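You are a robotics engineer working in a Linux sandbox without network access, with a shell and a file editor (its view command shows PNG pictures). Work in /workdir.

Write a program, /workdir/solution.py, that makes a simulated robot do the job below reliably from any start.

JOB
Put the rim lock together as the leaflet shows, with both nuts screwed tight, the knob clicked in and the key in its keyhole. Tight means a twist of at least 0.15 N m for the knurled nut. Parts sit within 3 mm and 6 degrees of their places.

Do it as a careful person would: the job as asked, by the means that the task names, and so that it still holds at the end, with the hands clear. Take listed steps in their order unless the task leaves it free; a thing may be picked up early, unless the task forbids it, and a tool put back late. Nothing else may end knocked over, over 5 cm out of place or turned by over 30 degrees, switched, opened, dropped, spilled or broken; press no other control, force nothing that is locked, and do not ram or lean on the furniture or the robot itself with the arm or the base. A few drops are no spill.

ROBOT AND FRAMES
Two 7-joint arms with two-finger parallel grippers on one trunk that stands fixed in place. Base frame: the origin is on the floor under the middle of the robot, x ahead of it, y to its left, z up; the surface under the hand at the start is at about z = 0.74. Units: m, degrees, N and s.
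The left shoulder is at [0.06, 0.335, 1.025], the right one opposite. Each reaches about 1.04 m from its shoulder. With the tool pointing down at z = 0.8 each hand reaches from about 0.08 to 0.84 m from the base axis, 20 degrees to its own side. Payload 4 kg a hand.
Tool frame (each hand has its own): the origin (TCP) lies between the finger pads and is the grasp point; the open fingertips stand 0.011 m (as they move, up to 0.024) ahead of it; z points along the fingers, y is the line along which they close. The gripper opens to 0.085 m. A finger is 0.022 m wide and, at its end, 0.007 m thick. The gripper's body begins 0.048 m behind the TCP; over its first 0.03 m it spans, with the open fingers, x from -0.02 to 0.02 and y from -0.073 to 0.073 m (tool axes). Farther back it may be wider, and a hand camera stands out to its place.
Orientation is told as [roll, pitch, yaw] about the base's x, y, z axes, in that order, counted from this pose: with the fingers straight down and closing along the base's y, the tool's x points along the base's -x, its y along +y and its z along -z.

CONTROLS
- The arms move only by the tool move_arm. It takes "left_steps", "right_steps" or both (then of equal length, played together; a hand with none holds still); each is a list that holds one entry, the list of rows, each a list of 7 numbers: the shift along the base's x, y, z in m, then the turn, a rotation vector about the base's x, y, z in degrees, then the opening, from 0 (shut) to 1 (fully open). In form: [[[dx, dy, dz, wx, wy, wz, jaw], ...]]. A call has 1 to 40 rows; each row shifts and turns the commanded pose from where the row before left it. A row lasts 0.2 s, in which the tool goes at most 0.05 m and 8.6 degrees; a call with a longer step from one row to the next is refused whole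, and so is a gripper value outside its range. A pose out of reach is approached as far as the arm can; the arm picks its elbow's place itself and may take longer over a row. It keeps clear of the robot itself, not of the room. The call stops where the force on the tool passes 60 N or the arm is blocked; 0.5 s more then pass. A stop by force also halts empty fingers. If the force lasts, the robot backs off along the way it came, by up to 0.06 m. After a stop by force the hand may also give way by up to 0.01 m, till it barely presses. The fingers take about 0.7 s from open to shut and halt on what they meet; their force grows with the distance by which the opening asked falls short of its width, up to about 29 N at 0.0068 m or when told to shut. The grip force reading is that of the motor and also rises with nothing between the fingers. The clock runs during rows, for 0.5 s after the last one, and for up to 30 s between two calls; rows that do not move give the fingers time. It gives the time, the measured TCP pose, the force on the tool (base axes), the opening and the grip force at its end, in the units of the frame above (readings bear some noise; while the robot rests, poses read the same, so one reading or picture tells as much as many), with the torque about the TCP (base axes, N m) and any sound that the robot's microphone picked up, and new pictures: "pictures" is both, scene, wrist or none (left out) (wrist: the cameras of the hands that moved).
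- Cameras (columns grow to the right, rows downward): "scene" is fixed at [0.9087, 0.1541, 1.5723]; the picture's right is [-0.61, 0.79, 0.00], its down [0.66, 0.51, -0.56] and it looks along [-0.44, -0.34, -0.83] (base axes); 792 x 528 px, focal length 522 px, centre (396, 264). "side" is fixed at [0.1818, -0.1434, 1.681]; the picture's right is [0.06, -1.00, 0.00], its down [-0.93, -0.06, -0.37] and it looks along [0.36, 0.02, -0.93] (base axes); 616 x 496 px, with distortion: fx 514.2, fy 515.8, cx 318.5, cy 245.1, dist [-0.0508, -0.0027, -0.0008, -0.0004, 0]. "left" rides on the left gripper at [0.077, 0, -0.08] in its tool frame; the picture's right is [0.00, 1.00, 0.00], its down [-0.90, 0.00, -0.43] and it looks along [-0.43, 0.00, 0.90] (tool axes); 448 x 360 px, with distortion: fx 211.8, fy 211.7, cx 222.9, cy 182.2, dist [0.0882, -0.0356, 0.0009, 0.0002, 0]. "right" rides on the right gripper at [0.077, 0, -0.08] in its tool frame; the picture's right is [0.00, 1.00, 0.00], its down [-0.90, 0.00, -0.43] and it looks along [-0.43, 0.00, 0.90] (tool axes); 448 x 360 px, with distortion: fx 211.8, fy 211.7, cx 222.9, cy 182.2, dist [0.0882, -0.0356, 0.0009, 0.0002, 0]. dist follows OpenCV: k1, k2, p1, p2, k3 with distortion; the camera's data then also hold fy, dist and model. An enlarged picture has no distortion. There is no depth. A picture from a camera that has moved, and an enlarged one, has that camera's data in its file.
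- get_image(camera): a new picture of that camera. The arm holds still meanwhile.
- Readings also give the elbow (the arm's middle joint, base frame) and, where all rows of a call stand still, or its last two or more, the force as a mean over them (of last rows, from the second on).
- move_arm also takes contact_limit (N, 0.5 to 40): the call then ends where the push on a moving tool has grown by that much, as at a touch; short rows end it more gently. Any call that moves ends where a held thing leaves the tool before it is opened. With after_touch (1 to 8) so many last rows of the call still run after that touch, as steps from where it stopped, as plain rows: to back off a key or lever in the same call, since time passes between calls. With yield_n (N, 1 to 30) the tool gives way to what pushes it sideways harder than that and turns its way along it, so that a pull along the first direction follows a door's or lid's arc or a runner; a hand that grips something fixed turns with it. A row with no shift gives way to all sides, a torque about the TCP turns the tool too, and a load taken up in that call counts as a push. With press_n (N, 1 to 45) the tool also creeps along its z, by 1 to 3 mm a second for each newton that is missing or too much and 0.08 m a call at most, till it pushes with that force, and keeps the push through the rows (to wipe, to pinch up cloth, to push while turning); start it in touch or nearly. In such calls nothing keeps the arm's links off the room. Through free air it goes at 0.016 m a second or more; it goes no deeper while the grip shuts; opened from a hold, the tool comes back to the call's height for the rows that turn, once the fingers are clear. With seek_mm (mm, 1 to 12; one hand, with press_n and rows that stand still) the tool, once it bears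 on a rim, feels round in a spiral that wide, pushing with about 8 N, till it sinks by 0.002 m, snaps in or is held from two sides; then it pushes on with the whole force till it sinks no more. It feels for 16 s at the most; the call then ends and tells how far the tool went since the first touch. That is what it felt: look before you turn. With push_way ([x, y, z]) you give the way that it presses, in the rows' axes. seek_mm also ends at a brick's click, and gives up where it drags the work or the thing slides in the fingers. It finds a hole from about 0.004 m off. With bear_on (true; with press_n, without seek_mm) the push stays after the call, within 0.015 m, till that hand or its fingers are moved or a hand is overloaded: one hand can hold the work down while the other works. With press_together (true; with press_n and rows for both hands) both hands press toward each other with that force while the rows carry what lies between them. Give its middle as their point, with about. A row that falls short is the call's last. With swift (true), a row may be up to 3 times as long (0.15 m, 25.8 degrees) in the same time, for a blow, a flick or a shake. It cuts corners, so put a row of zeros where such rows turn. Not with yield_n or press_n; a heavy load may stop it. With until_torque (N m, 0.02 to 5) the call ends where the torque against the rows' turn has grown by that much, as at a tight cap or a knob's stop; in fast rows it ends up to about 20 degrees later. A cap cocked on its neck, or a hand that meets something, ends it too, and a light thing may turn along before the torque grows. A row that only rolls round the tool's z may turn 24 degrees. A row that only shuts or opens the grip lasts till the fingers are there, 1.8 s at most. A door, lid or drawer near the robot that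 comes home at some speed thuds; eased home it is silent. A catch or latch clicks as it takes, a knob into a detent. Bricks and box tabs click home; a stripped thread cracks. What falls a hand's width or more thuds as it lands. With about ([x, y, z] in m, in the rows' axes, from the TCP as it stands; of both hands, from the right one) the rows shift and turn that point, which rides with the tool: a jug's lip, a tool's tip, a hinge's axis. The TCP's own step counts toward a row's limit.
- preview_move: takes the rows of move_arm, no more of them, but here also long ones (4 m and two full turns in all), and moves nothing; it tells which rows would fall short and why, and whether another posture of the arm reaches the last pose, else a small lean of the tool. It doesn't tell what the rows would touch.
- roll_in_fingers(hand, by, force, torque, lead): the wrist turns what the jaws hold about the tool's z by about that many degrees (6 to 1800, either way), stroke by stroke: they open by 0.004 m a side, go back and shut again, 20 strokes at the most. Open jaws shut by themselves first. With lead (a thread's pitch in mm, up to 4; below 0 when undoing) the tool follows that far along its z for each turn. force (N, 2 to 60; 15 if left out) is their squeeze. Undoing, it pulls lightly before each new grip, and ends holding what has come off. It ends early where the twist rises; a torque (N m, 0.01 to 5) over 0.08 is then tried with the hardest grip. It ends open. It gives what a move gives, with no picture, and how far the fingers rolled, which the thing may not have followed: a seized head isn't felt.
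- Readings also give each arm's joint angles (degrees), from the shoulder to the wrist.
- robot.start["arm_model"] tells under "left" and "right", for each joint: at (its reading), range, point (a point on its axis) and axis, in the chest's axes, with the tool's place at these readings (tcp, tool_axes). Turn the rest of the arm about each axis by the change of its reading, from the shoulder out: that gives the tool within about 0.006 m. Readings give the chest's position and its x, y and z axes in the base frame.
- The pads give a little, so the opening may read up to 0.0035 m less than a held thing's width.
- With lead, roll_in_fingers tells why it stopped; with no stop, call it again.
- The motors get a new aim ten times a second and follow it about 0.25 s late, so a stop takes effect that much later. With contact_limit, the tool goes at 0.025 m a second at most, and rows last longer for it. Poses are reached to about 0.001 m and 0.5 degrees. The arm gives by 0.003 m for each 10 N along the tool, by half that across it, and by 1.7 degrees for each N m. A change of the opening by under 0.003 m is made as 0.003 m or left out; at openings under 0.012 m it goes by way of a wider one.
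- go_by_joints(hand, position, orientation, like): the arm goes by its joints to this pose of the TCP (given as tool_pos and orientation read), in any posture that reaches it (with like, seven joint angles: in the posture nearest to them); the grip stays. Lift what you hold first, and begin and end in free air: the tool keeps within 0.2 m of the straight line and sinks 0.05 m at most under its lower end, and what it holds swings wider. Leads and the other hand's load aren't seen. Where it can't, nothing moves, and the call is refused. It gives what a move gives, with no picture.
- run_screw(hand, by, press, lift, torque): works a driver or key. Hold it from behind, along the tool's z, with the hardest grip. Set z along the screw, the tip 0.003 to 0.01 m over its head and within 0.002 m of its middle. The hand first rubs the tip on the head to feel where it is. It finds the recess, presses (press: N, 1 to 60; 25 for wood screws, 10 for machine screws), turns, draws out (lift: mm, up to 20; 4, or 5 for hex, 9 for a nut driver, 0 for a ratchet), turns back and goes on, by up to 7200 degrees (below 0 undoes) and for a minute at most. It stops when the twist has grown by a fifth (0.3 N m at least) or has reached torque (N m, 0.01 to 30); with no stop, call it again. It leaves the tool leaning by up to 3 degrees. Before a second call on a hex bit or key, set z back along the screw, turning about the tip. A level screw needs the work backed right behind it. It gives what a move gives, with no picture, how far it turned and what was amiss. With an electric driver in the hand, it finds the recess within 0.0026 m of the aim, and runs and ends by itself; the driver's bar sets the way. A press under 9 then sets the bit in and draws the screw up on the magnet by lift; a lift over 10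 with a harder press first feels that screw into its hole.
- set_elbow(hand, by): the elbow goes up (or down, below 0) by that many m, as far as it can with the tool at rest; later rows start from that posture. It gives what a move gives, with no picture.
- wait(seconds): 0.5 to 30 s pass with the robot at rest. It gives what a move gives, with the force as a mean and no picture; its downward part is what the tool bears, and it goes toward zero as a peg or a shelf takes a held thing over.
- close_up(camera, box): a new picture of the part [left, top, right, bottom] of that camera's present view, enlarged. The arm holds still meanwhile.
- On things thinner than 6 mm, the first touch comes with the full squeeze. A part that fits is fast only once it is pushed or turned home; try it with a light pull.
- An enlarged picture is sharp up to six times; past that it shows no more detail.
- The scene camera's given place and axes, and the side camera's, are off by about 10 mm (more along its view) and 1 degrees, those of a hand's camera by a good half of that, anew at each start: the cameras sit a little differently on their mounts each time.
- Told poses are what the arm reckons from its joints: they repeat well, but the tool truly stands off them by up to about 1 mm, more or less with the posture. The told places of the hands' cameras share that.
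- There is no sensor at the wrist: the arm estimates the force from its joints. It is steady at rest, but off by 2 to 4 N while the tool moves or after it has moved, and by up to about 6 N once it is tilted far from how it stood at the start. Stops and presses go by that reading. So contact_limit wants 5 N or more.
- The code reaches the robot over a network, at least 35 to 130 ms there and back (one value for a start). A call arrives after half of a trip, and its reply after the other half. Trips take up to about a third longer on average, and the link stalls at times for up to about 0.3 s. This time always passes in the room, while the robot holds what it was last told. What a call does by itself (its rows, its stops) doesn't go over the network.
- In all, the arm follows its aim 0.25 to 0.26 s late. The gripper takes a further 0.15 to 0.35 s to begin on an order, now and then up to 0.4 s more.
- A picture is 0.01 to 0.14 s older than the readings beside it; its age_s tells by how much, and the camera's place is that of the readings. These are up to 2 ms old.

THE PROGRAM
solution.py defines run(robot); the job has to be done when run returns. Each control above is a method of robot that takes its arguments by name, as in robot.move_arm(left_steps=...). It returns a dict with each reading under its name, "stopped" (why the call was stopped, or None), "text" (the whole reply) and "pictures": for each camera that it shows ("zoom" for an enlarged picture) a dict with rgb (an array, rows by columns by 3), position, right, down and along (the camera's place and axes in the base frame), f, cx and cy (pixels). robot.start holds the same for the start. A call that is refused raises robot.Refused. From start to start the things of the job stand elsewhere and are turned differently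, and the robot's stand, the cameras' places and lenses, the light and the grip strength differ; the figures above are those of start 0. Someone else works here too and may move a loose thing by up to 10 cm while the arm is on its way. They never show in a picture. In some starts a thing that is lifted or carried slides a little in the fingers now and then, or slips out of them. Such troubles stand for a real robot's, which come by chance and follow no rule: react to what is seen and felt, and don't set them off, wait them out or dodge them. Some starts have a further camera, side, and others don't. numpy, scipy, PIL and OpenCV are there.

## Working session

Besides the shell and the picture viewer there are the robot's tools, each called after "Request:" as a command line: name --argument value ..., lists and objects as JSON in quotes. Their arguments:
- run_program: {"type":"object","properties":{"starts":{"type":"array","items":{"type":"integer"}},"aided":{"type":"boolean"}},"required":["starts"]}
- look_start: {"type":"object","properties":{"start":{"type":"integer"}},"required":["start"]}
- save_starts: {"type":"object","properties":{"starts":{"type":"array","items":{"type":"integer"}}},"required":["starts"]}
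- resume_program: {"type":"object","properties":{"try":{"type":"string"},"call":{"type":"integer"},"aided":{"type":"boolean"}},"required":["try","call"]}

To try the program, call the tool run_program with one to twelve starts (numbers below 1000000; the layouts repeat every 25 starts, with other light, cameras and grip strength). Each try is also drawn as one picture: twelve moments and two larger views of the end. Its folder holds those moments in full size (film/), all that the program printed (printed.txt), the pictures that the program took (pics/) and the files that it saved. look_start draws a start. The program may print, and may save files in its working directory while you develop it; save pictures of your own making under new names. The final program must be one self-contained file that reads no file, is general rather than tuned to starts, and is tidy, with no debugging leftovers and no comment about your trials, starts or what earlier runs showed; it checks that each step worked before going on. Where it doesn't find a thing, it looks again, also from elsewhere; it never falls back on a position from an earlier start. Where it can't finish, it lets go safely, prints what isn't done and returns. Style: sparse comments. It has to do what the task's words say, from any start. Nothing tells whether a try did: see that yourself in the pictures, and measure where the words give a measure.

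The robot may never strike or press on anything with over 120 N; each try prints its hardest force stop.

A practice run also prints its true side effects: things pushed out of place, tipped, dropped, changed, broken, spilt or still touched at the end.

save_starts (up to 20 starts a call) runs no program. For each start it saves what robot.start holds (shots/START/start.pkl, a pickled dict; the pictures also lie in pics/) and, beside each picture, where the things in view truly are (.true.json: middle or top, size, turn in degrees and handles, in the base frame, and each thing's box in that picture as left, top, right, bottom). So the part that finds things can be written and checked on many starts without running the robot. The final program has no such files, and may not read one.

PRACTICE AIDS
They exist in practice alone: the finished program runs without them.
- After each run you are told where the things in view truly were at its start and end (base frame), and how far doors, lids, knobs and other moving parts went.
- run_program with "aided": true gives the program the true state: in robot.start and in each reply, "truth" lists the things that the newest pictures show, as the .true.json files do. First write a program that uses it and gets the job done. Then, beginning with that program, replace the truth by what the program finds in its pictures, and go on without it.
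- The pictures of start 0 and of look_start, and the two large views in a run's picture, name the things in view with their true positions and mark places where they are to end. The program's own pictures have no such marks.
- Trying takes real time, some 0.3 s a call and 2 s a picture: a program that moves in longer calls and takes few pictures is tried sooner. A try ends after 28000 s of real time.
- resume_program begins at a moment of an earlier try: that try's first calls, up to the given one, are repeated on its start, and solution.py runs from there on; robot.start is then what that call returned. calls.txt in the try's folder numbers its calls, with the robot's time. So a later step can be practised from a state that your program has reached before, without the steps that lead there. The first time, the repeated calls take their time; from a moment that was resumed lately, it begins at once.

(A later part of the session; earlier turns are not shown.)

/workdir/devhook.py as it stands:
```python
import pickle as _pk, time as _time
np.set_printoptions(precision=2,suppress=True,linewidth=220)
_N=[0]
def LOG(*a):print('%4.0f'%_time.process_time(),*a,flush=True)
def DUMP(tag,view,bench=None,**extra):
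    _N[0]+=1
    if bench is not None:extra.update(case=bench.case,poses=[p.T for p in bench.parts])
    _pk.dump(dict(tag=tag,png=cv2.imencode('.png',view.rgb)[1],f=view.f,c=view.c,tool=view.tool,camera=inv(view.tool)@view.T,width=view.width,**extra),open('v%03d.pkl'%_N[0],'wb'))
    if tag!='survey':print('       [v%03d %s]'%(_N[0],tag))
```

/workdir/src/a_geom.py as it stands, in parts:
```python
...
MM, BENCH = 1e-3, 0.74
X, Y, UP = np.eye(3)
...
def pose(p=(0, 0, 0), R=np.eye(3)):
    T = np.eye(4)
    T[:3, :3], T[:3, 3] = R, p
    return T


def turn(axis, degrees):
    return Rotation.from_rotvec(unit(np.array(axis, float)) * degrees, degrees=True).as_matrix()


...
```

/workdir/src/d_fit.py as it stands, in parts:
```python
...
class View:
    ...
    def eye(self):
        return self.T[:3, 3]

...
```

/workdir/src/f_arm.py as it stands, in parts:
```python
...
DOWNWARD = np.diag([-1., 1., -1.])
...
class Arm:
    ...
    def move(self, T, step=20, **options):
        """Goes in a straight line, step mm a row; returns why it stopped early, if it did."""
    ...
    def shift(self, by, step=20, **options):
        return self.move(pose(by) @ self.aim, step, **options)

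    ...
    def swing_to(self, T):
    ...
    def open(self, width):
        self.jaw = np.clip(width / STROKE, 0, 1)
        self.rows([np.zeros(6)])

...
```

Request:
run_program --starts '[0,6]'

```text
start 0: the program ran to its end; ended at 599 s after 452 calls; force stops 0; side effects: none; picture: runs/012_start0/film.png
truly, at the start (base frame, m): latch bolt middle [0.448, -0.353, 0.747], turned 67.0 degrees; latch spring middle [0.717, -0.184, 0.745], turned 94.0 degrees; follower middle [0.512, -0.215, 0.75], turned -131.0 degrees; dead bolt middle [0.42, -0.192, 0.747], turned -15.0 degrees; brass lever middle [0.569, 0.051, 0.759], turned -90.0 degrees; blued lever middle [0.607, 0.051, 0.759], turned -90.0 degrees; lock cover middle [0.429, 0.002, 0.747], turned -94.0 degrees; door key middle [0.633, -0.333, 0.784], turned -90.0 degrees; knurled nut middle [0.492, -0.121, 0.746], turned -84.0 degrees; knurled nut middle [0.731, -0.323, 0.746], turned 116.0 degrees; door knob middle [0.745, 0.007, 0.755], turned -20.0 degrees; door board middle [0.562, 0.22, 0.781], turned -90.0 degrees; door board middle [0.602, 0.22, 0.781], turned -90.0 degrees; oak peg middle [0.47, 0.183, 0.767], turned -90.0 degrees; oak peg middle [0.47, 0.221, 0.767], turned -90.0 degrees; door board middle [0.642, 0.22, 0.781], turned -90.0 degrees
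truly, at the end (base frame, m): latch bolt middle [0.632, -0.165, 0.762], turned -90.0 degrees; latch spring middle [0.635, -0.085, 0.76], turned 90.0 degrees; follower middle [0.614, -0.116, 0.762], turned -88.0 degrees; dead bolt middle [0.583, -0.172, 0.762], turned -90.0 degrees; brass lever middle [0.584, -0.154, 0.762], turned -90.0 degrees; blued lever middle [0.469, -0.206, 0.742], turned -119.0 degrees; lock cover middle [0.429, 0.002, 0.747], turned -94.0 degrees; door key middle [0.633, -0.333, 0.784], turned -90.0 degrees; knurled nut middle [0.492, -0.121, 0.746], turned -84.0 degrees; knurled nut middle [0.731, -0.323, 0.746], turned 116.0 degrees; door knob middle [0.745, 0.007, 0.755], turned -20.0 degrees; door stile middle [0.427, 0.54, 0.76], turned -90.0 degrees; door stile middle [0.487, 0.54, 0.76], turned -90.0 degrees; oak peg middle [0.47, 0.183, 0.767], turned -90.0 degrees; oak peg middle [0.47, 0.221, 0.767], turned -90.0 degrees; door board middle [0.562, 0.22, 0.781], turned -90.0 degrees
  0.43   19.6 ] moved [ 0.62  0.04 -1.59] up [-0.  0.  1.]
       [v040 inspect blued lever]
       [v041 inspect blued lever]
  57 PLAN blued lever right 2.6 open 28.8 tilts 0 0
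  57  hover 0.79 [ 0.02 -0.07  0.09] 0.2
       [v042 hover blued lever]
  57    trim [0.03 0.29 0.59] [ 0.09  0.06 -0.17]
  57    trim [ 0.63 -0.71 -1.21] [ 0.09  0.16 -0.17]
  57    trim [0.03 0.19 0.49] [-0.31 -0.24  0.32]
  57    trim [-0.67  0.29 -0.01] [ 0.09  0.06 -0.17]
  57    trim [-0.37 -0.41 -0.21] [0.09 0.16 0.33]
  57  closed 0.0 19.8 [ 0.22 -0.19 -1.61 -0.04 -0.31 -0.07]
  57 TROUBLE the blued lever was not gripped
  58        0 [0.33 0.12] 0.33
  58        1 [0.32 0.17] 0.32
  58  inspect blued lever 0.33 [0.26 0.23 0.22 0.2  0.33] [-192.42    9.02   19.23] moved [ 8.56  1.93 -0.47] up [-0.07  0.07  1.  ]
       [v043 inspect blued lever]
       [v044 inspect blued lever]
  59  check knurled nut 0.65 [-0.17 -0.03  0.06]
  59  check door knob 0.56 [0.53 0.03 0.2 ]
  60        0 [0.53 0.08 0.16 0.05] 0.53
  60  found blued lever 0.53 [-192.56    8.32   17.78] up [-0.03  0.    1.  ]
  61  inspect blued lever 0.78 [0.48 0.32 0.46 0.38 0.78] [-192.15    8.01   18.41] moved [-0.31 -0.41  0.64] up [-0.21 -0.36  0.91]
       [v047 inspect blued lever]
       [v048 inspect blued lever]
  61 ASIDE blued lever left 9.5
  61  hover 0.66 [-1.06 -0.12  0.41] 0.2
       [v049 hover blued lever]
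  61    trim [0.21 0.47 0.3 ] [0.12 0.21 0.19]
  61    trim [-0.19 -0.43 -0.3 ] [-0.28 -0.09  0.09]
  61    trim [ 0.31  1.17 -0.5 ] [ 0.27 -0.17 -0.12]
  61    trim [ 0.11 -0.93  0.5 ] [-0.1   0.16 -0.13]
  61    trim [-0.69  0.07 -0.6 ] [ 0.13 -0.15 -0.14]
  61  closed 19.1 19.8 [-0.45  0.45  0.57 -0.03 -0.03  0.11]
  61  held [0.83 0.8 ] [ 0.25  0.85 -0.13] [-0.36 -0.78  0.92]
       [v050 held blued lever]
  62  inspect blued lever 0.69 [0.68 0.4  0.69 0.68 0.68] [  59.98 -149.89    2.83] moved [0.18 0.02 0.11] up [-0.01  0.    1.  ]
       [v051 inspect blued lever]
       [v052 inspect blued lever]
  62 PLAN blued lever right 3.0 open 28.8 tilts 1 0
  62  hover 0.8 [ 0.85  0.16 -0.07] 0.2
       [v053 hover blued lever]
  62    trim [ 0.11 -0.31  0.17] [-0.02 -0.14 -0.24]
  62    trim [-0.19  0.79 -0.53] [ 0.03 -0.05  0.26]
  62    trim [ 0.51 -0.21 -0.43] [ 0.03 -0.05  0.16]
  62    trim [-0.19 -0.71  0.87] [-0.05 -0.   -0.34]
  62    trim [-0.59  0.59 -0.53] [-0.05 -0.    0.26]
  62  closed 0.0 19.8 [ 0.46 -0.22 -1.73 -0.07  0.05 -0.24]
  62 TROUBLE the blued lever was not gripped

start 6: the program ran to its end; ended at 490 s after 503 calls; force stops 0; side effects: lock latch is still touched; picture: runs/012_start6/film.png
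truly, at the start (base frame, m): latch bolt middle [0.673, 0.037, 0.747], turned 91.0 degrees; latch spring middle [0.67, 0.308, 0.745], turned 104.0 degrees; follower middle [0.414, -0.052, 0.75], turned 78.0 degrees; dead bolt middle [0.388, 0.101, 0.747], turned 137.0 degrees; brass lever middle [0.519, 0.251, 0.759], turned -90.0 degrees; blued lever middle [0.557, 0.251, 0.759], turned -90.0 degrees; lock cover middle [0.402, 0.26, 0.747], turned -112.0 degrees; door key middle [0.583, -0.133, 0.784], turned -90.0 degrees; knurled nut middle [0.664, 0.165, 0.746], turned 41.0 degrees; knurled nut middle [0.386, -0.097, 0.746], turned -123.0 degrees; door knob middle [0.674, -0.152, 0.755], turned 96.0 degrees; door board middle [0.512, 0.42, 0.781], turned -90.0 degrees; door board middle [0.552, 0.42, 0.781], turned -90.0 degrees; door board middle [0.592, 0.42, 0.781], turned -90.0 degrees; door board middle [0.632, 0.42, 0.781], turned -90.0 degrees; oak peg middle [0.42, 0.383, 0.767], turned -90.0 degrees
truly, at the end (base frame, m): latch bolt middle [0.332, -0.55, 1.059], turned 90.0 degrees; latch spring middle [0.584, 0.114, 0.76], turned 90.0 degrees; follower middle [0.414, -0.052, 0.75], turned 78.0 degrees; dead bolt middle [0.388, 0.101, 0.747], turned 137.0 degrees; brass lever middle [0.519, 0.251, 0.759], turned -90.0 degrees; blued lever middle [0.557, 0.251, 0.759], turned -90.0 degrees; lock cover middle [0.402, 0.26, 0.747], turned -112.0 degrees; door key middle [0.583, -0.133, 0.784], turned -90.0 degrees; knurled nut middle [0.664, 0.165, 0.746], turned 41.0 degrees; knurled nut middle [0.386, -0.097, 0.746], turned -123.0 degrees; door knob middle [0.674, -0.152, 0.755], turned 96.0 degrees; lock leaflet middle [0.823, 0.048, 0.873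], turned -86.0 degrees; setting plate middle [0.494, -0.6, 0.761], turned -90.0 degrees; drum clamp plate middle [0.494, -0.652, 0.762], turned -90.0 degrees; door board middle [0.552, 0.42, 0.781], turned -90.0 degrees; door board middle [0.592, 0.42, 0.781], turned -90.0 degrees
7]
  64  check knurled nut 0.67 [ 1.2   0.61 -0.34]
  64  check knurled nut 0.49 [ 0.28  0.14 -0.45]
  64  check door knob 0.57 [ 1.64 -0.08  0.14]
  64  check door key 0.49 [ 1.   -0.12 -0.2 ]
  68        0 [0.07 0.07 0.05 0.09] 0.09
  70        1 [0.07 0.1  0.1  0.16] 0.16
  72        2 [0.07 0.07 0.07 0.07] 0.07
  74        3 [0.13 0.07 0.06 0.08] 0.13
  74  found latch bolt 0.14 [168.09 158.64  10.68] up [ 0.01  1.   -0.05]
  74 TROUBLE the latch bolt was not found
  76  check follower 0.49 [ 0.07 -0.04  0.49]
  76  check dead bolt 0.85 [ 0.14 -0.24 -0.18]
  76  check brass lever 0.56 [-0.38 -0.95  0.4 ]
  76  check blued lever 0.79 [-0.37  0.22  0.03]
  76  check lock cover 0.75 [-0.4  -0.14  0.27]
  76  check knurled nut 0.68 [ 0.12  0.04 -0.13]
  76  check knurled nut 0.41 [0.06 0.46 0.12]
  77  check door knob 0.57 [0.01 0.1  0.  ]
  77  check door key 0.5 [-0.02  0.02 -0.14]
  81        0 [0.05 0.07 0.07 0.07] 0.07
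  83        1 [0.12 0.1  0.14 0.09] 0.14
  84        2 [0.07 0.07 0.06 0.07] 0.07
  85        3 [0.07 0.13 0.12 0.08] 0.13
  85  found latch bolt 0.12 [173.15 158.75  10.35] up [-0.    1.   -0.05]
  87  check follower 0.46 [-0.1  -0.03 -0.65]
  87  check dead bolt 0.86 [-0.06  0.2  -0.1 ]
  87  check brass lever 0.56 [0.35 0.22 0.37]
  87  check blued lever 0.81 [ 0.19 -0.17  0.01]
  87  check lock cover 0.74 [0.5  0.23 0.  ]
  87  check knurled nut 0.69 [-0.18 -0.07 -0.07]
  87  check knurled nut 0.42 [ 0.04 -0.02  0.73]
  87  check door knob 0.55 [-0.14 -0.4  -0.06]
  87  check door key 0.51 [-0.57 -0.43 -0.09]
  91        0 [0.07 0.06 0.07 0.04] 0.07
  93        1 [0.16 0.12 0.11 0.1 ] 0.16
  94        2 [0.06 0.06 0.07 0.08] 0.08
  95        3 [0.12 0.09 0.07 0.07] 0.12
  95  found latch bolt 0.14 [168.65 158.83  10.27] up [ 0.04  1.   -0.06]
  97  check follower 0.55 [ 0.14 -0.26 -0.1 ]
  97  check dead bolt 0.84 [ 0.15 -0.15 -0.03]
  97  check brass lever 0.72 [0.02 1.23 0.09]
  97  check blued lever 0.81 [0.01 0.18 0.06]
  97  check lock cover 0.73 [ 0.22 -0.27 -0.03]
  97  check knurled nut 0.7 [-0.03 -0.26 -0.13]
  97  check knurled nut 0.42 [ 0.06  0.07 -0.41]
  97  check door knob 0.56 [ 0.13  0.41 -0.07]
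  97  check door key 0.47 [ 0.32  0.19 -0.09]
 101        0 [0.04 0.06 0.05 0.04] 0.06
 103        1 [0.11 0.15 0.1  0.09] 0.15
 105        2 [0.09 0.09 0.06 0.08] 0.09
 106        3 [0.14 0.1  0.07 0.07] 0.14
 106  found latch bolt 0.13 [168.22 158.85  10.35] up [ 0.02  1.   -0.06]
 106 TROUBLE the latch bolt was not found
```

```bash
cd /workdir; cat runs/012_start0/printed.txt | cut -c1-200 | grep -v '^ *\[v' | head -230
```

```text
   2 case 0.6 [ 0.6  -0.14  0.73] -89.78218259817795
   2  cal left 0.66 [ 608.38 -140.4   736.49] -89.73 0.14
   3  cal left 0.56 [ 607.24 -140.35  736.99] -89.82 0.23
   3  cal left 0.68 [ 605.47 -143.12  738.79] -89.74 0.16
   3  cal left 0.61 [ 607.22 -142.19  737.61] -89.74 0.08
   4  cal left 0.56 [ 609.56 -138.23  739.24] -89.71 0.2
   4  cal right 0.63 [ 611.91 -138.94  735.33] -89.93 0.15
   5  cal right 0.68 [ 605.58 -142.26  734.38] -90.08 0.46
   5  cal right 0.64 [ 602.26 -137.34  735.55] -89.74 0.31
   6  cal right 0.72 [ 603.02 -143.36  736.87] -89.83 0.56
   6  cal right 0.68 [ 610.4  -144.48  740.11] -89.72 0.24
   6  mounts [ 0.26  2.22 -1.84 -0.07  0.05  0.19  2.98  2.39 -3.68  0.08  0.24  0.2 ] [0.15 0.14 0.31 0.42 0.42 0.29 0.16 0.47 0.31 0.33] case [ 606.7  -140.05  739.75] -89.90965031648976 0.039210514
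   9 leaflet 0.64 [  3.47 208.49   4.19] -4.302393682897757
   9 board 0.46 [-175.01    0.42    0.08    0.05    0.07    0.18]
   9 board 0.63 [164.86   0.01  -0.15   0.05   0.11  -0.15]
   9  check brass lever 0.71 [-0.3   1.15  2.02]
   9  check blued lever 0.73 [-0.55  1.06  2.1 ]
   9  check door key 0.53 [ 0.13 -0.21 -0.01]
  13        0 [0.68 0.28 0.13 0.19] 0.68
  13  found lock cover 0.68 [-141.44 -177.32    7.51] up [-0.01  0.01  1.  ]
  16        0 [0.69 0.29 0.28 0.17] 0.69
  16  found latch bolt 0.69 [ 212.88 -159.01    8.58] up [-0.02 -0.01  1.  ]
  19        0 [0.48 0.44 0.23 0.38] 0.48
  19  found dead bolt 0.48 [  52.76 -186.58    5.82] up [ 0.03 -0.03  1.  ]
  23        0 [0.47 0.08 0.08 0.07] 0.52
  23  found door knob 0.52 [-146.7   137.69   14.47] up [0.9  0.32 0.31]
  26        0 [0.8  0.65 0.12 0.25] 0.8
  26  found knurled nut 0.8 [183.16 125.33   5.48] up [0.14 0.08 0.99]
  29        0 [0.65 0.12 0.25 0.12] 0.65
  29  found knurled nut 0.65 [ -19.37 -113.83    7.54] up [-0.04 -0.04  1.  ]
  33        0 [0.49 0.51 0.18 0.22] 0.57
  33  found latch spring 0.57 [ 44.44 110.26   5.98] up [-1.    0.02 -0.04]
  37        0 [0.61 0.51 0.49 0.48] 0.61
  37  found follower 0.61 [ 74.75 -95.88  10.24] up [ 0.05 -0.    1.  ]
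  40  inspect latch spring 0.63 [0.6  0.47 0.6  0.62 0.63] [ 44.49 110.56   5.46] moved [ 0.3  -0.05 -0.52] up [-0.96 -0.29 -0.01]
  40 PLAN latch spring right 1.3 open 19 tilts 9 10
  40  hover 0.69 [-0.03 -0.19 -0.05] 0.1
  40    trim [-0.08  0.37  0.23] [ 0.06 -0.   -0.14]
  40    trim [ 0.72 -0.13  0.43] [ 0.05  0.1  -0.02]
  40    trim [-0.58 -0.23 -1.07] [ 0.05  0.1  -0.02]
  40    trim [0.12 0.37 0.23] [-0.32 -0.23 -0.07]
  40    trim [-0.58 -0.13  0.33] [0.05 0.1  0.48]
  40  closed 10.1 10 [ 0.18  0.77 -0.01 -0.01  0.06 -0.04]
  40    swing stopped: stopped (right hand): the held thing left the tool; the commanded pose is now the measured one
  40 TROUBLE the latch spring slipped out of the fingers
  43        0 [0.46 0.06] 0.53
  45        1 [0.26 0.25] 0.29
  47  inspect latch spring 0.55 [0.1  0.09 0.12 0.07 0.11] [26.85 93.98  5.24] moved [  2.23  -5.42 -52.67] up [-0.76 -0.65 -0.  ]
  47 PLAN latch spring right 1.7 open 19 tilts 0 1
  47  hover 0.62 [ 0.25 -0.01  0.09] 0.1
  47    trim [-0.13 -0.44  0.72] [-0.11 -0.23 -0.01]
  47    trim [ 0.57  0.16 -0.98] [ 0.31  0.21 -0.01]
  47    trim [-0.43  0.06  0.62] [-0.11 -0.23 -0.01]
  47    trim [-0.53  0.06 -0.58] [-0.09 -0.09 -0.01]
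  47    trim [ 0.07 -0.44 -0.08] [-0.01  0.47 -0.01]
  47  closed 10.1 10 [ 0.11 -0.13  0.32  0.22  0.32 -0.01]
  47  held [0.7  0.71] [0.09 0.11 0.26] [-0.02  0.24 -0.04]
  47  case 0.64 [-0.55  0.27  0.61  0.06  0.15  0.07]
  48  held [0.66 0.67] [-0.04  0.02  0.14] [-0.01  0.03 -0.1 ]
  48  case 0.65 [-0.5  -0.4   0.78  0.15  0.06  0.11]
  48    trim [-0.37  0.88  1.21] [ 0.15 -0.34 -0.16]
  48    trim [ 0.28 -0.17 -0.3 ] [-0.25  0.05 -0.16]
  48    trim [ 0.27 -0.12 -0.2 ] [0.15 0.36 0.34]
  48    trim [-0.97 -0.26 -0.09] [ 0.05 -0.34 -0.16]
  48    trim [-0.02  0.43 -0.4 ] [-0.25  0.06  0.34]
  48  down False short 0.90 miss [0.23 0.12] F [ 1.  -0.2  2.3]
  48 p_width: 0.0115
right_grip_force: 0.0
right_joint angles: [23.5, 52.6, 0.5, 63.4, 0.0, 63.0, 67.2]
right_elbow: [0.3691, -0.2019, 1.28]
right joints allow a turn about the tool's z of: [270.0, -130.0]
chest position: [0.0, -0.0, 1.0247]
chest axes: [[1.0, 0.0, 0.0], [0.0, 1.0, 0.0], [0.0, 0.0, 1.0]]
  49  misfit latch spring [-2.31 -0.25 -0.07] 0.6
  49  seated 0.65
  50  inspect latch bolt 0.73 [0.72 0.72 0.72 0.73 0.72] [ 212.58 -158.93    7.41] moved [ 0.08  0.3  -1.18] up [-0.    0.02  1.  ]
  50 PLAN latch bolt right 1.5 open 16.6 tilts 9 9
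  50  hover 0.76 [-0.1  -0.04 -0.08] 0.5
  50    trim [-0.12 -0.01 -0.22] [-0.16  0.1  -0.16]
  50  closed 8.0 7.6 [ 0.46 -0.09 -0.33  0.11 -0.19 -0.16]
  51  held [0.67 0.68] [ 0.4   0.03 -0.14] [-0.04  0.78 -0.03]
  51  case 0.64 [-0.39  0.26  0.34 -0.06 -0.03  0.01]
  51  held [0.78 0.78] [ 0.    0.01 -0.18] [-0.12 -0.23  0.01]
  51  case 0.65 [ 0.05 -0.24  0.21 -0.06 -0.08  0.06]
  51    trim [-0.22 -0.49 -0.34] [-0.07  0.05  0.13]
  51    trim [ 0.38  0.41 -0.04] [-0.07  0.05  0.13]
  51    trim [-0.12 -0.3   0.6 ] [ 0.33  0.35 -0.33]
  51    trim [-0.43  0.11 -0.44] [-0.07  0.05  0.23]
  51    trim [0.59 0.61 0.58] [ 0.13 -0.34 -0.1 ]
  51  down False short 1.13 miss [0.39 0.38] F [-0.3 -0.1  4.5]
  51 p_width: 0.0101
right_grip_force: 0.0
right_joint angles: [20.1, 53.0, -0.6, 64.7, 10.6, 66.4, 65.3]
right_elbow: [0.378, -0.22, 1.278]
right joints allow a turn about the tool's z of: [280.0, -130.0]
chest position: [0.0, -0.0, 1.0247]
chest axes: [[1.0, 0.0, 0.0], [0.0, 1.0, 0.0], [0.0, 0.0, 1.0]]
  51  misfit latch bolt [-0.03  0.31  1.23] 1.1
  51  seated 0.84
  52  inspect follower 0.75 [0.75 0.75 0.75 0.75 0.75] [ 74.36 -95.46  10.42] moved [0.42 0.4  0.18] up [ 0. -0.  1.]
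  52 PLAN follower right 0.3 open 26.8 tilts 9 9
  52  hover 0.7 [0.14 0.3  0.08] 0.4
  52    trim [-0.17  0.29 -0.08] [0.14 0.1  0.24]
  52    trim [ 0.23 -0.21  0.22] [-0.22 -0.24 -0.36]
  52    trim [ 0.13 -0.01  0.22] [0.14 0.1  0.14]
  52  closed 17.6 17.8 [-0.44  0.23 -0.38 -0.05  0.17  0.13]
  52  held [0.72 0.73] [ 0.13  0.05 -0.26] [0.27 0.39 0.15]
  52  case 0.64 [-0.08  0.38  0.5  -0.03  0.09  0.05]
  52  held [0.73 0.72] [ 0.1   0.02 -0.09] [0.06 0.07 0.36]
  52  case 0.61 [ 0.09 -0.04  0.02 -0.03  0.06  0.04]
  52    trim [-0.24  0.2   0.21] [0.11 0.28 0.45]
  52    trim [-0.15 -0.09  0.21] [-0.31  0.   -0.01]
  52    trim [ 0.25 -0.05 -0.69] [ 0.48 -0.14 -0.09]
  52    trim [-0.05 -0.39  0.51] [-0.31  0.   -0.01]
  52    trim [ 0.02 -0.09 -0.39] [-0.31 -0.1  -0.01]
  52    stopped: stopped in row 9 (right hand): the force on the tool changed by as much as was asked; the commanded pose now lies on the row's line, as far along as the tool got F [1.7 0.6 2. ]
  52  down True short 0.59 miss [0.44 0.  ] F [1.7 0.6 2. ]
  52 width: 0.0265
right_grip_force: 0.1
right_joint angles: [23.5, 43.9, -0.1, 82.1, 6.2, 46.7, -30.9]
right_elbow: [0.3289, -0.218, 1.328]
right joints allow a turn about the tool's z of: [190.0, -240.0]
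chest position: [0.0, -0.0, 1.0247]
chest axes: [[1.0, 0.0, 0.0], [0.0, 1.0, 0.0], [0.0, 0.0, 1.0]]
  53  misfit follower [0.21 0.81 1.34] 0.7
  53  seated 0.7
  53  inspect dead bolt 0.71 [0.71 0.71 0.71 0.24 0.33] [  51.91 -186.58    6.33] moved [0.01 0.85 0.51] up [0.01 0.   1.  ]
  54 PLAN dead bolt right 3.0 open 28.6 tilts 9 9
  54  hover 0.74 [-0.24  0.02  0.03] 0.6
  54    trim [ 0.14 -0.28  0.16] [ 0.31  0.13 -0.18]
  54    trim [ 0.04 -0.18 -0.14] [-0.17 -0.15 -0.12]
  54  closed 19.9 19.6 [ 0.53  0.53 -0.26  0.09 -0.19  0.35]
  54  held [0.82 0.81] [ 0.59  0.28 -0.39] [-0.17  1.42 -0.22]
  54  case 0.64 [-0.24  0.16  0.32  0.02  0.09 -0.  ]
  54  held [0.8 0.8] [ 0.06  0.02 -0.22] [-0.12  0.06 -0.01]
  54  case 0.62 [ 0.01  0.18 -0.08  0.03  0.1   0.05]
  54    trim [ 0.28  0.24 -0.04] [ 0.24 -0.19 -0.29]
  54    trim [-0.03  0.1   0.42] [-0.06  0.21  0.18]
  54  down False short 1.16 miss [0.18 0.01] F [-0.3 -0.2  5.1]
  54 dth: 0.0212
right_grip_force: 0.2
right_joint angles: [9.9, 43.4, -1.5, 86.6, -13.1, 48.1, -93.1]
right_elbow: [0.3451, -0.2859, 1.331]
right joints allow a turn about the tool's z of: [110.0, -320.0]
chest position: [0.0, -0.0, 1.0247]
chest axes: [[1.0, 0.0, 0.0], [0.0, 1.0, 0.0], [0.0, 0.0, 1.0]]
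  54  misfit dead bolt [-0.77  0.2  -0.43] 0.6
  54  seated 0.82
  55  inspect brass lever 0.79 [0.79 0.79 0.79 0.79 0.79] [-190.78  -37.43   19.09] moved [ 0.5   0.27 -2.  ] up [ 0.   -0.01  1.  ]
  55 PLAN brass lever right 2.5 open 25.8 tilts 0 0
  55  hover 0.87 [ 0.06 -0.32  0.05] 0.1
  55    trim [0.39 0.07 0.09] [ 0.06 -0.05  0.07]
  55    trim [-0.41 -0.53 -0.41] [ 0.06 -0.05  0.07]
  55    trim [ 0.49  0.17 -0.41] [ 0.06 -0.05  0.07]
  55    trim [-0.31 -0.43  0.89] [ 0.06 -0.05  0.07]
  55    trim [-0.81  0.37 -0.61] [-0.34  0.34 -0.53]
  55  closed 18.9 19.8 [-0.21 -0.39 -0.21  0.16 -0.06  0.07]
  56  held [0.84 0.85] [ 0.19 -0.41 -0.19] [ 0.02 -0.26  0.03]
  56  case 0.66 [-0.07  0.46  0.42 -0.03 -0.02 -0.03]
  56  held [0.84 0.84] [ 0.11 -0.   -0.18] [0.1  0.1  0.09]
  56  case 0.65 [ 0.03  0.01 -0.02  0.01 -0.01 -0.01]
  56    trim [-0.39 -0.02 -0.63] [-0.15 -0.12  0.  ]
  56    trim [ 0.21 -0.92  0.47] [-0.15 -0.12  0.  ]
  56    trim [ 0.38  0.75 -0.47] [0.25 0.18 0.  ]
  56    trim [-0.25 -0.22  0.37] [-0.15 -0.12 -0.1 ]
  56    trim [-0.35 -0.22 -0.73] [-0.15 -0.12 -0.1 ]
  56  down False short 0.07 miss [ 0.08 -0.25] F [0.5 0.8 4.9]
  56 idth: 0.0216
right_grip_force: 0.0
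right_joint angles: [17.0, 44.8, -1.2, 81.5, 1.3, 53.7, 71.1]
right_elbow: [0.3449, -0.2492, 1.3241]
right joints allow a turn about the tool's z of: [290.0, -140.0]
chest position: [0.0, -0.0, 1.0247]
chest axes: [[1.0, 0.0, 0.0], [0.0, 1.0, 0.0], [0.0, 0.0, 1.0]]
  56  misfit brass lever [0.16 0.12 0.23] 0.7
  56  seated 0.85
  57  inspect blued lever 0.75 [0.75 0.75 0.75 0.74 0.75] [-190.58    0.43   19.6 ] moved [ 0.62  0.04 -1.59] up [-0.  0.  1.]
  57 PLAN blued lever right 2.6 open 28.8 tilts 0 0
  57  hover 0.79 [ 0.02 -0.07  0.09] 0.2
  57    trim [0.03 0.29 0.59] [ 0.09  0.06 -0.17]
  57    trim [ 0.63 -0.71 -1.21] [ 0.09  0.16 -0.17]
  57    trim [0.03 0.19 0.49] [-0.31 -0.24  0.32]
  57    trim [-0.67  0.29 -0.01] [ 0.09  0.06 -0.17]
  57    trim [-0.37 -0.41 -0.21] [0.09 0.16 0.33]
  57  closed 0.0 19.8 [ 0.22 -0.19 -1.61 -0.04 -0.31 -0.07]
  57 TROUBLE the blued lever was not gripped
  58        0 [0.33 0.12] 0.33
  58        1 [0.32 0.17] 0.32
  58  inspect blued lever 0.33 [0.26 0.23 0.22 0.2  0.33] [-192.42    9.02   19.23] moved [ 8.56  1.93 -0.47] up [-0.07  0.07  1.  ]
  59  check knurled nut 0.65 [-0.17 -0.03  0.06]
  59  check door knob 0.56 [0.53 0.03 0.2 ]
  60        0 [0.53 0.08 0.16 0.05] 0.53
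  60  found blued lever 0.53 [-192.56    8.32   17.78] up [-0.03  0.    1.  ]
  61  inspect blued lever 0.78 [0.48 0.32 0.46 0.38 0.78] [-192.15    8.01   18.41] moved [-0.31 -0.41  0.64] up [-0.21 -0.36  0.91]
  61 ASIDE blued lever left 9.5
  61  hover 0.66 [-1.06 -0.12  0.41] 0.2
  61    trim [0.21 0.47 0.3 ] [0.12 0.21 0.19]
  61    trim [-0.19 -0.43 -0.3 ] [-0.28 -0.09  0.09]
  61    trim [ 0.31  1.17 -0.5 ] [ 0.27 -0.17 -0.12]
  61    trim [ 0.11 -0.93  0.5 ] [-0.1   0.16 -0.13]
  61    trim [-0.69  0.07 -0.6 ] [ 0.13 -0.15 -0.14]
  61  closed 19.1 19.8 [-0.45  0.45  0.57 -0.03 -0.03  0.11]
  61  held [0.83 0.8 ] [ 0.25  0.85 -0.13] [-0.36 -0.78  0.92]
  62  inspect blued lever 0.69 [0.68 0.4  0.69 0.68 0.68] [  59.98 -149.89    2.83] moved [0.18 0.02 0.11] up [-0.01  0.    1.  ]
  62 PLAN blued lever right 3.0 open 28.8 tilts 1 0
  62  hover 0.8 [ 0.85  0.16 -0.07] 0.2
  62    trim [ 0.11 -0.31  0.17] [-0.02 -0.14 -0.24]
  62    trim [-0.19  0.79 -0.53] [ 0.03 -0.05  0.26]
  62    trim [ 0.51 -0.21 -0.43] [ 0.03 -0.05  0.16]
  62    trim [-0.19 -0.71  0.87] [-0.05 -0.   -0.34]
  62    trim [-0.59  0.59 -0.53] [-0.05 -0.    0.26]
  62  closed 0.0 19.8 [ 0.46 -0.22 -1.73 -0.07  0.05 -0.24]
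  62 TROUBLE the blued lever was not gripped
```

View /workdir/runs/012_start0/film.png

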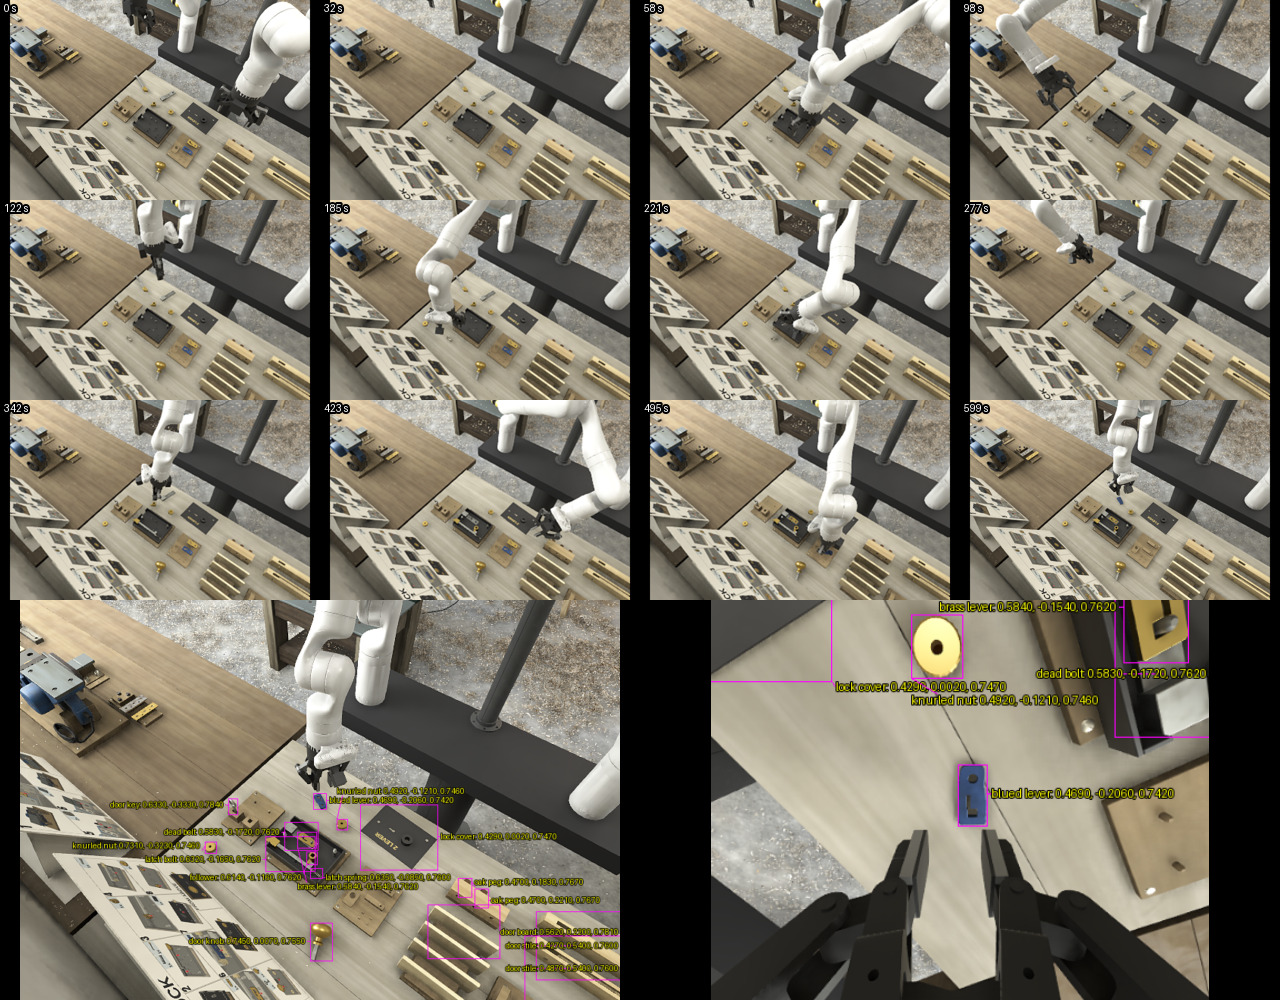

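```bash
cd /workdir; cat runs/012_start6/printed.txt | cut -c1-200 | grep -v 'trim\|check\| cal ' | sed -n 18,75p; cat runs/012_start0/calls.txt | sed -n 130,175p | cut -c1-220
```

```text
  31        0 [0.37 0.28 0.12 0.29] 0.46
  31  found latch spring 0.46 [-248.65  113.66    5.73] up [-0.   -1.    0.02]
  34        0 [0.56 0.47 0.18 0.07] 0.56
  34  found follower 0.56 [ 113.61 -143.51    9.24] up [-0.01  0.01  1.  ]
  37        0 [0.47 0.1 ] 0.5
  38        1 [0.27 0.27] 0.34
  41  inspect latch spring 0.52 [0.5  0.34 0.43 0.49 0.5 ] [-248.14  113.61    5.9 ] moved [-0.06 -0.51  0.17] up [-0.47 -0.88 -0.01]
       [v007 inspect latch spring]
       [v008 inspect latch spring]
  41 PLAN latch spring left 0.8 open 19 tilts 1 2
  41  hover 0.57 [0.14 1.26 0.03] 0.2
       [v009 hover latch spring]
  41  closed 9.6 10 [-0.49 -0.03 -0.24  0.05 -0.04  0.09]
  41  held [0.56 0.57] [-0.1   0.51  0.15] [-0.    0.7   0.18]
  41  case 0.61 [-0.58  0.82  0.92  0.08  0.15 -0.13]
       [v010 held latch spring]
  42  held [0.58 0.58] [-0.09  0.08  0.1 ] [ 0.    0.12 -0.11]
  42  case 0.58 [-0.57 -0.09  0.22 -0.    0.    0.09]
       [v011 held latch spring]
  42  down False short -0.74 miss [0.67 0.57] F [-0.5  0.6  1.4]
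  42 th: 0.0852
right_grip_force: 0.0
right_joint angles: [-34.6, 5.0, 5.2, 95.1, -0.4, 79.8, -49.8]
right_elbow: [0.0872, -0.3549, 1.4441]
left joints allow a turn about the tool's z of: [330.0, -100.0]
chest position: [-0.0, 0.0001, 1.025]
chest axes: [[1.0, 0.0, 0.0], [0.0, 1.0, 0.0], [0.0, 0.0, 1.0]]
       [v012 seated latch spring]
  43  misfit latch spring [0.53 0.52 0.05] 0.1
  43  seated 0.55
  43  inspect latch bolt 0.55 [0.55 0.51 0.42 0.55 0.48] [ 23.05 117.95   6.69] moved [1.21 0.62 0.65] up [-0.02  0.02  1.  ]
       [v013 inspect latch bolt]
       [v014 inspect latch bolt]
  44 PLAN latch bolt right 3.4 open 16.6 tilts 8 9
  44  hover 0.57 [-2.51  0.91 -0.03] 0.7
       [v015 hover latch bolt]
  44  closed 8.1 7.6 [-0.44 -0.51 -0.39 -0.17 -0.41  0.1 ]
  44  held [0.69 0.66] [0.7  0.49 0.01] [ 0.1  -0.65  0.08]
  44  case 0.65 [ 0.32 -0.11  0.56 -0.09 -0.    0.02]
       [v016 held latch bolt]
  44  held [0.69 0.71] [ 0.69  0.02 -1.72] [0.59 0.48 0.05]
  44  case 0.65 [-0.1   0.15 -0.   -0.19  0.02  0.11]
       [v017 held latch bolt]
  44    stopped: stopped in row 6 (right hand): the force on the tool changed by as much as was asked; the commanded pose now lies on the row's line, as far along as the tool got F [ 1.1 -1.7  0.3]
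  44  down True short 2.10 miss [ 0.3  -0.21] F [ 1.1 -1.7  0.3]
  44  held [0.74 0.75] [-0.07  0.03 -0.1 ] [-0.04 -0.14 -0.  ]
  45  case 0.69 [ 0.04 -0.11  0.26 -0.12 -0.03  0.04]
       [v018 held latch bolt]
  45    stopped: stopped in row 6 (right hand): the force on the tool changed by as much as was asked; the commanded pose now lies on the row's line, as far along as the tool got F [-0.6 -1.6  0.3]
  45  down True short 1.80 miss [ 0.53 -0.28] F [-0.6 -1.6  0.3]
  45  held [0.74 0.74] [ 0.06 -0.02 -0.11] [-0.05  0.04  0.  ]
  45  case 0.71 [-0.2  -0.27 -0.14 -0.07 -0.01  0.01]
       [v019 held latch bolt]
  45    stopped: stopped in row 6 (right hand): the force on the tool changed by as much as was asked; the commanded pose now lies on the row's line, as far along as the tool got F [ 0.4 -1.7  1.8]
  45  down True short 2.36 miss [0.47 0.26] F [ 0.4 -1.7  1.8]
  45  held [0.74 0.76] [ 0.03  0.02 -0.16] [ 0.05  0.06 -0.03]
  45  case 0.68 [-0.11  0.11  0.06 -0.02 -0.05 -0.06]
       [v020 held latch bolt]
130 202.3 s move_arm
131 203.1 s move_arm
132 203.9 s move_arm
133 204.7 s move_arm
134 205.5 s move_arm
135 207.7 s move_arm
136 208.8 s move_arm
137 210.2 s move_arm
138 211.4 s move_arm
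139 212.4 s move_arm
140 215.6 s go_by_joints
141 217.0 s go_by_joints
142 218.1 s wait
143 218.2 s close_up
144 220.7 s go_by_joints
145 221.8 s wait
146 221.9 s close_up
147 235.4 s go_by_joints
148 236.6 s move_arm
149 237.7 s wait
150 237.8 s close_up
151 238.9 s move_arm
152 239.7 s move_arm
153 240.4 s move_arm
154 241.2 s move_arm
155 242.0 s move_arm
156 242.8 s move_arm
157 245.0 s move_arm
158 246.2 s move_arm
159 247.6 s move_arm
160 248.8 s move_arm
161 249.6 s move_arm
162 252.6 s go_by_joints
163 253.4 s move_arm
164 254.5 s wait
165 254.6 s close_up
166 255.7 s move_arm
167 257.7 s move_arm
168 258.4 s move_arm
169 259.5 s wait
170 259.6 s close_up
171 260.9 s move_arm
172 261.7 s move_arm
173 262.6 s move_arm
174 263.4 s move_arm
175 264.2 s move_arm
```

```bash
cd /workdir; cat > tmp/main.py <<'E'
def run(robot):
    a=Arm(robot,'right');l=Arm(robot,'left');l.swing_to(l.home)
    T=pose([0.58,-0.13,0.90],turn(UP,70)@DOWNWARD)
    a.swing_to(T);out=[]
    def rec(tag):
        out.append((tag,a.aim.copy(),a.T.copy(),np.array(a.reply['right_joint angles']),a.force.copy()))
    rec('0')
    for k in range(3):
        for i in range(24):a.shift(np.eye(3)[k]*0.2*MM);rec('p%d'%k)
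    for k in range(3):
        for i in range(14):a.move(pose(a.aim[:3,3],turn(np.eye(3)[k],0.1)@a.aim[:3,:3]));rec('r%d'%k)
    rng=np.random.default_rng(0)
    for i in range(25):
        P=pose(T[:3,3]+rng.normal(0,0.003,3),Rotation.from_rotvec(rng.normal(0,0.01,3)).as_matrix()@T[:3,:3])
        a.move(pose(UP*0.02)@P);rec('up');a.move(P,5);rec('down')
    _pk.dump(out,open('out.pkl','wb'))
E
./build devhook.py tmp/main.py
```

```text
1530 solution.py
```

Request:
run_program --starts '[0]'

```text
start 0: the program ran to its end; ended at 176 s after 166 calls; force stops 0; side effects: none; picture: runs/013_start0/film.png
truly, at the start (base frame, m): latch bolt middle [0.448, -0.353, 0.747], turned 67.0 degrees; latch spring middle [0.717, -0.184, 0.745], turned 94.0 degrees; follower middle [0.512, -0.215, 0.75], turned -131.0 degrees; dead bolt middle [0.42, -0.192, 0.747], turned -15.0 degrees; brass lever middle [0.569, 0.051, 0.759], turned -90.0 degrees; blued lever middle [0.607, 0.051, 0.759], turned -90.0 degrees; lock cover middle [0.429, 0.002, 0.747], turned -94.0 degrees; door key middle [0.633, -0.333, 0.784], turned -90.0 degrees; knurled nut middle [0.492, -0.121, 0.746], turned -84.0 degrees; knurled nut middle [0.731, -0.323, 0.746], turned 116.0 degrees; door knob middle [0.745, 0.007, 0.755], turned -20.0 degrees; door board middle [0.562, 0.22, 0.781], turned -90.0 degrees; door board middle [0.602, 0.22, 0.781], turned -90.0 degrees; oak peg middle [0.47, 0.183, 0.767], turned -90.0 degrees; oak peg middle [0.47, 0.221, 0.767], turned -90.0 degrees; door board middle [0.642, 0.22, 0.781], turned -90.0 degrees
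truly, at the end (base frame, m): latch bolt middle [0.448, -0.353, 0.747], turned 67.0 degrees; latch spring middle [0.717, -0.184, 0.745], turned 94.0 degrees; follower middle [0.512, -0.215, 0.75], turned -131.0 degrees; dead bolt middle [0.42, -0.192, 0.747], turned -15.0 degrees; brass lever middle [0.569, 0.051, 0.759], turned -90.0 degrees; blued lever middle [0.607, 0.051, 0.759], turned -90.0 degrees; lock cover middle [0.429, 0.002, 0.747], turned -94.0 degrees; door key middle [0.633, -0.333, 0.784], turned -90.0 degrees; knurled nut middle [0.492, -0.121, 0.746], turned -84.0 degrees; knurled nut middle [0.731, -0.323, 0.746], turned 116.0 degrees; door knob middle [0.745, 0.007, 0.755], turned -20.0 degrees; lock leaflet middle [0.911, -0.152, 0.873], turned -94.0 degrees; door stile middle [0.427, 0.54, 0.76], turned -90.0 degrees; door stile middle [0.487, 0.54, 0.76], turned -90.0 degrees; oak peg middle [0.47, 0.183, 0.767], turned -90.0 degrees; door board middle [0.562, 0.22, 0.781], turned -90.0 degrees
```

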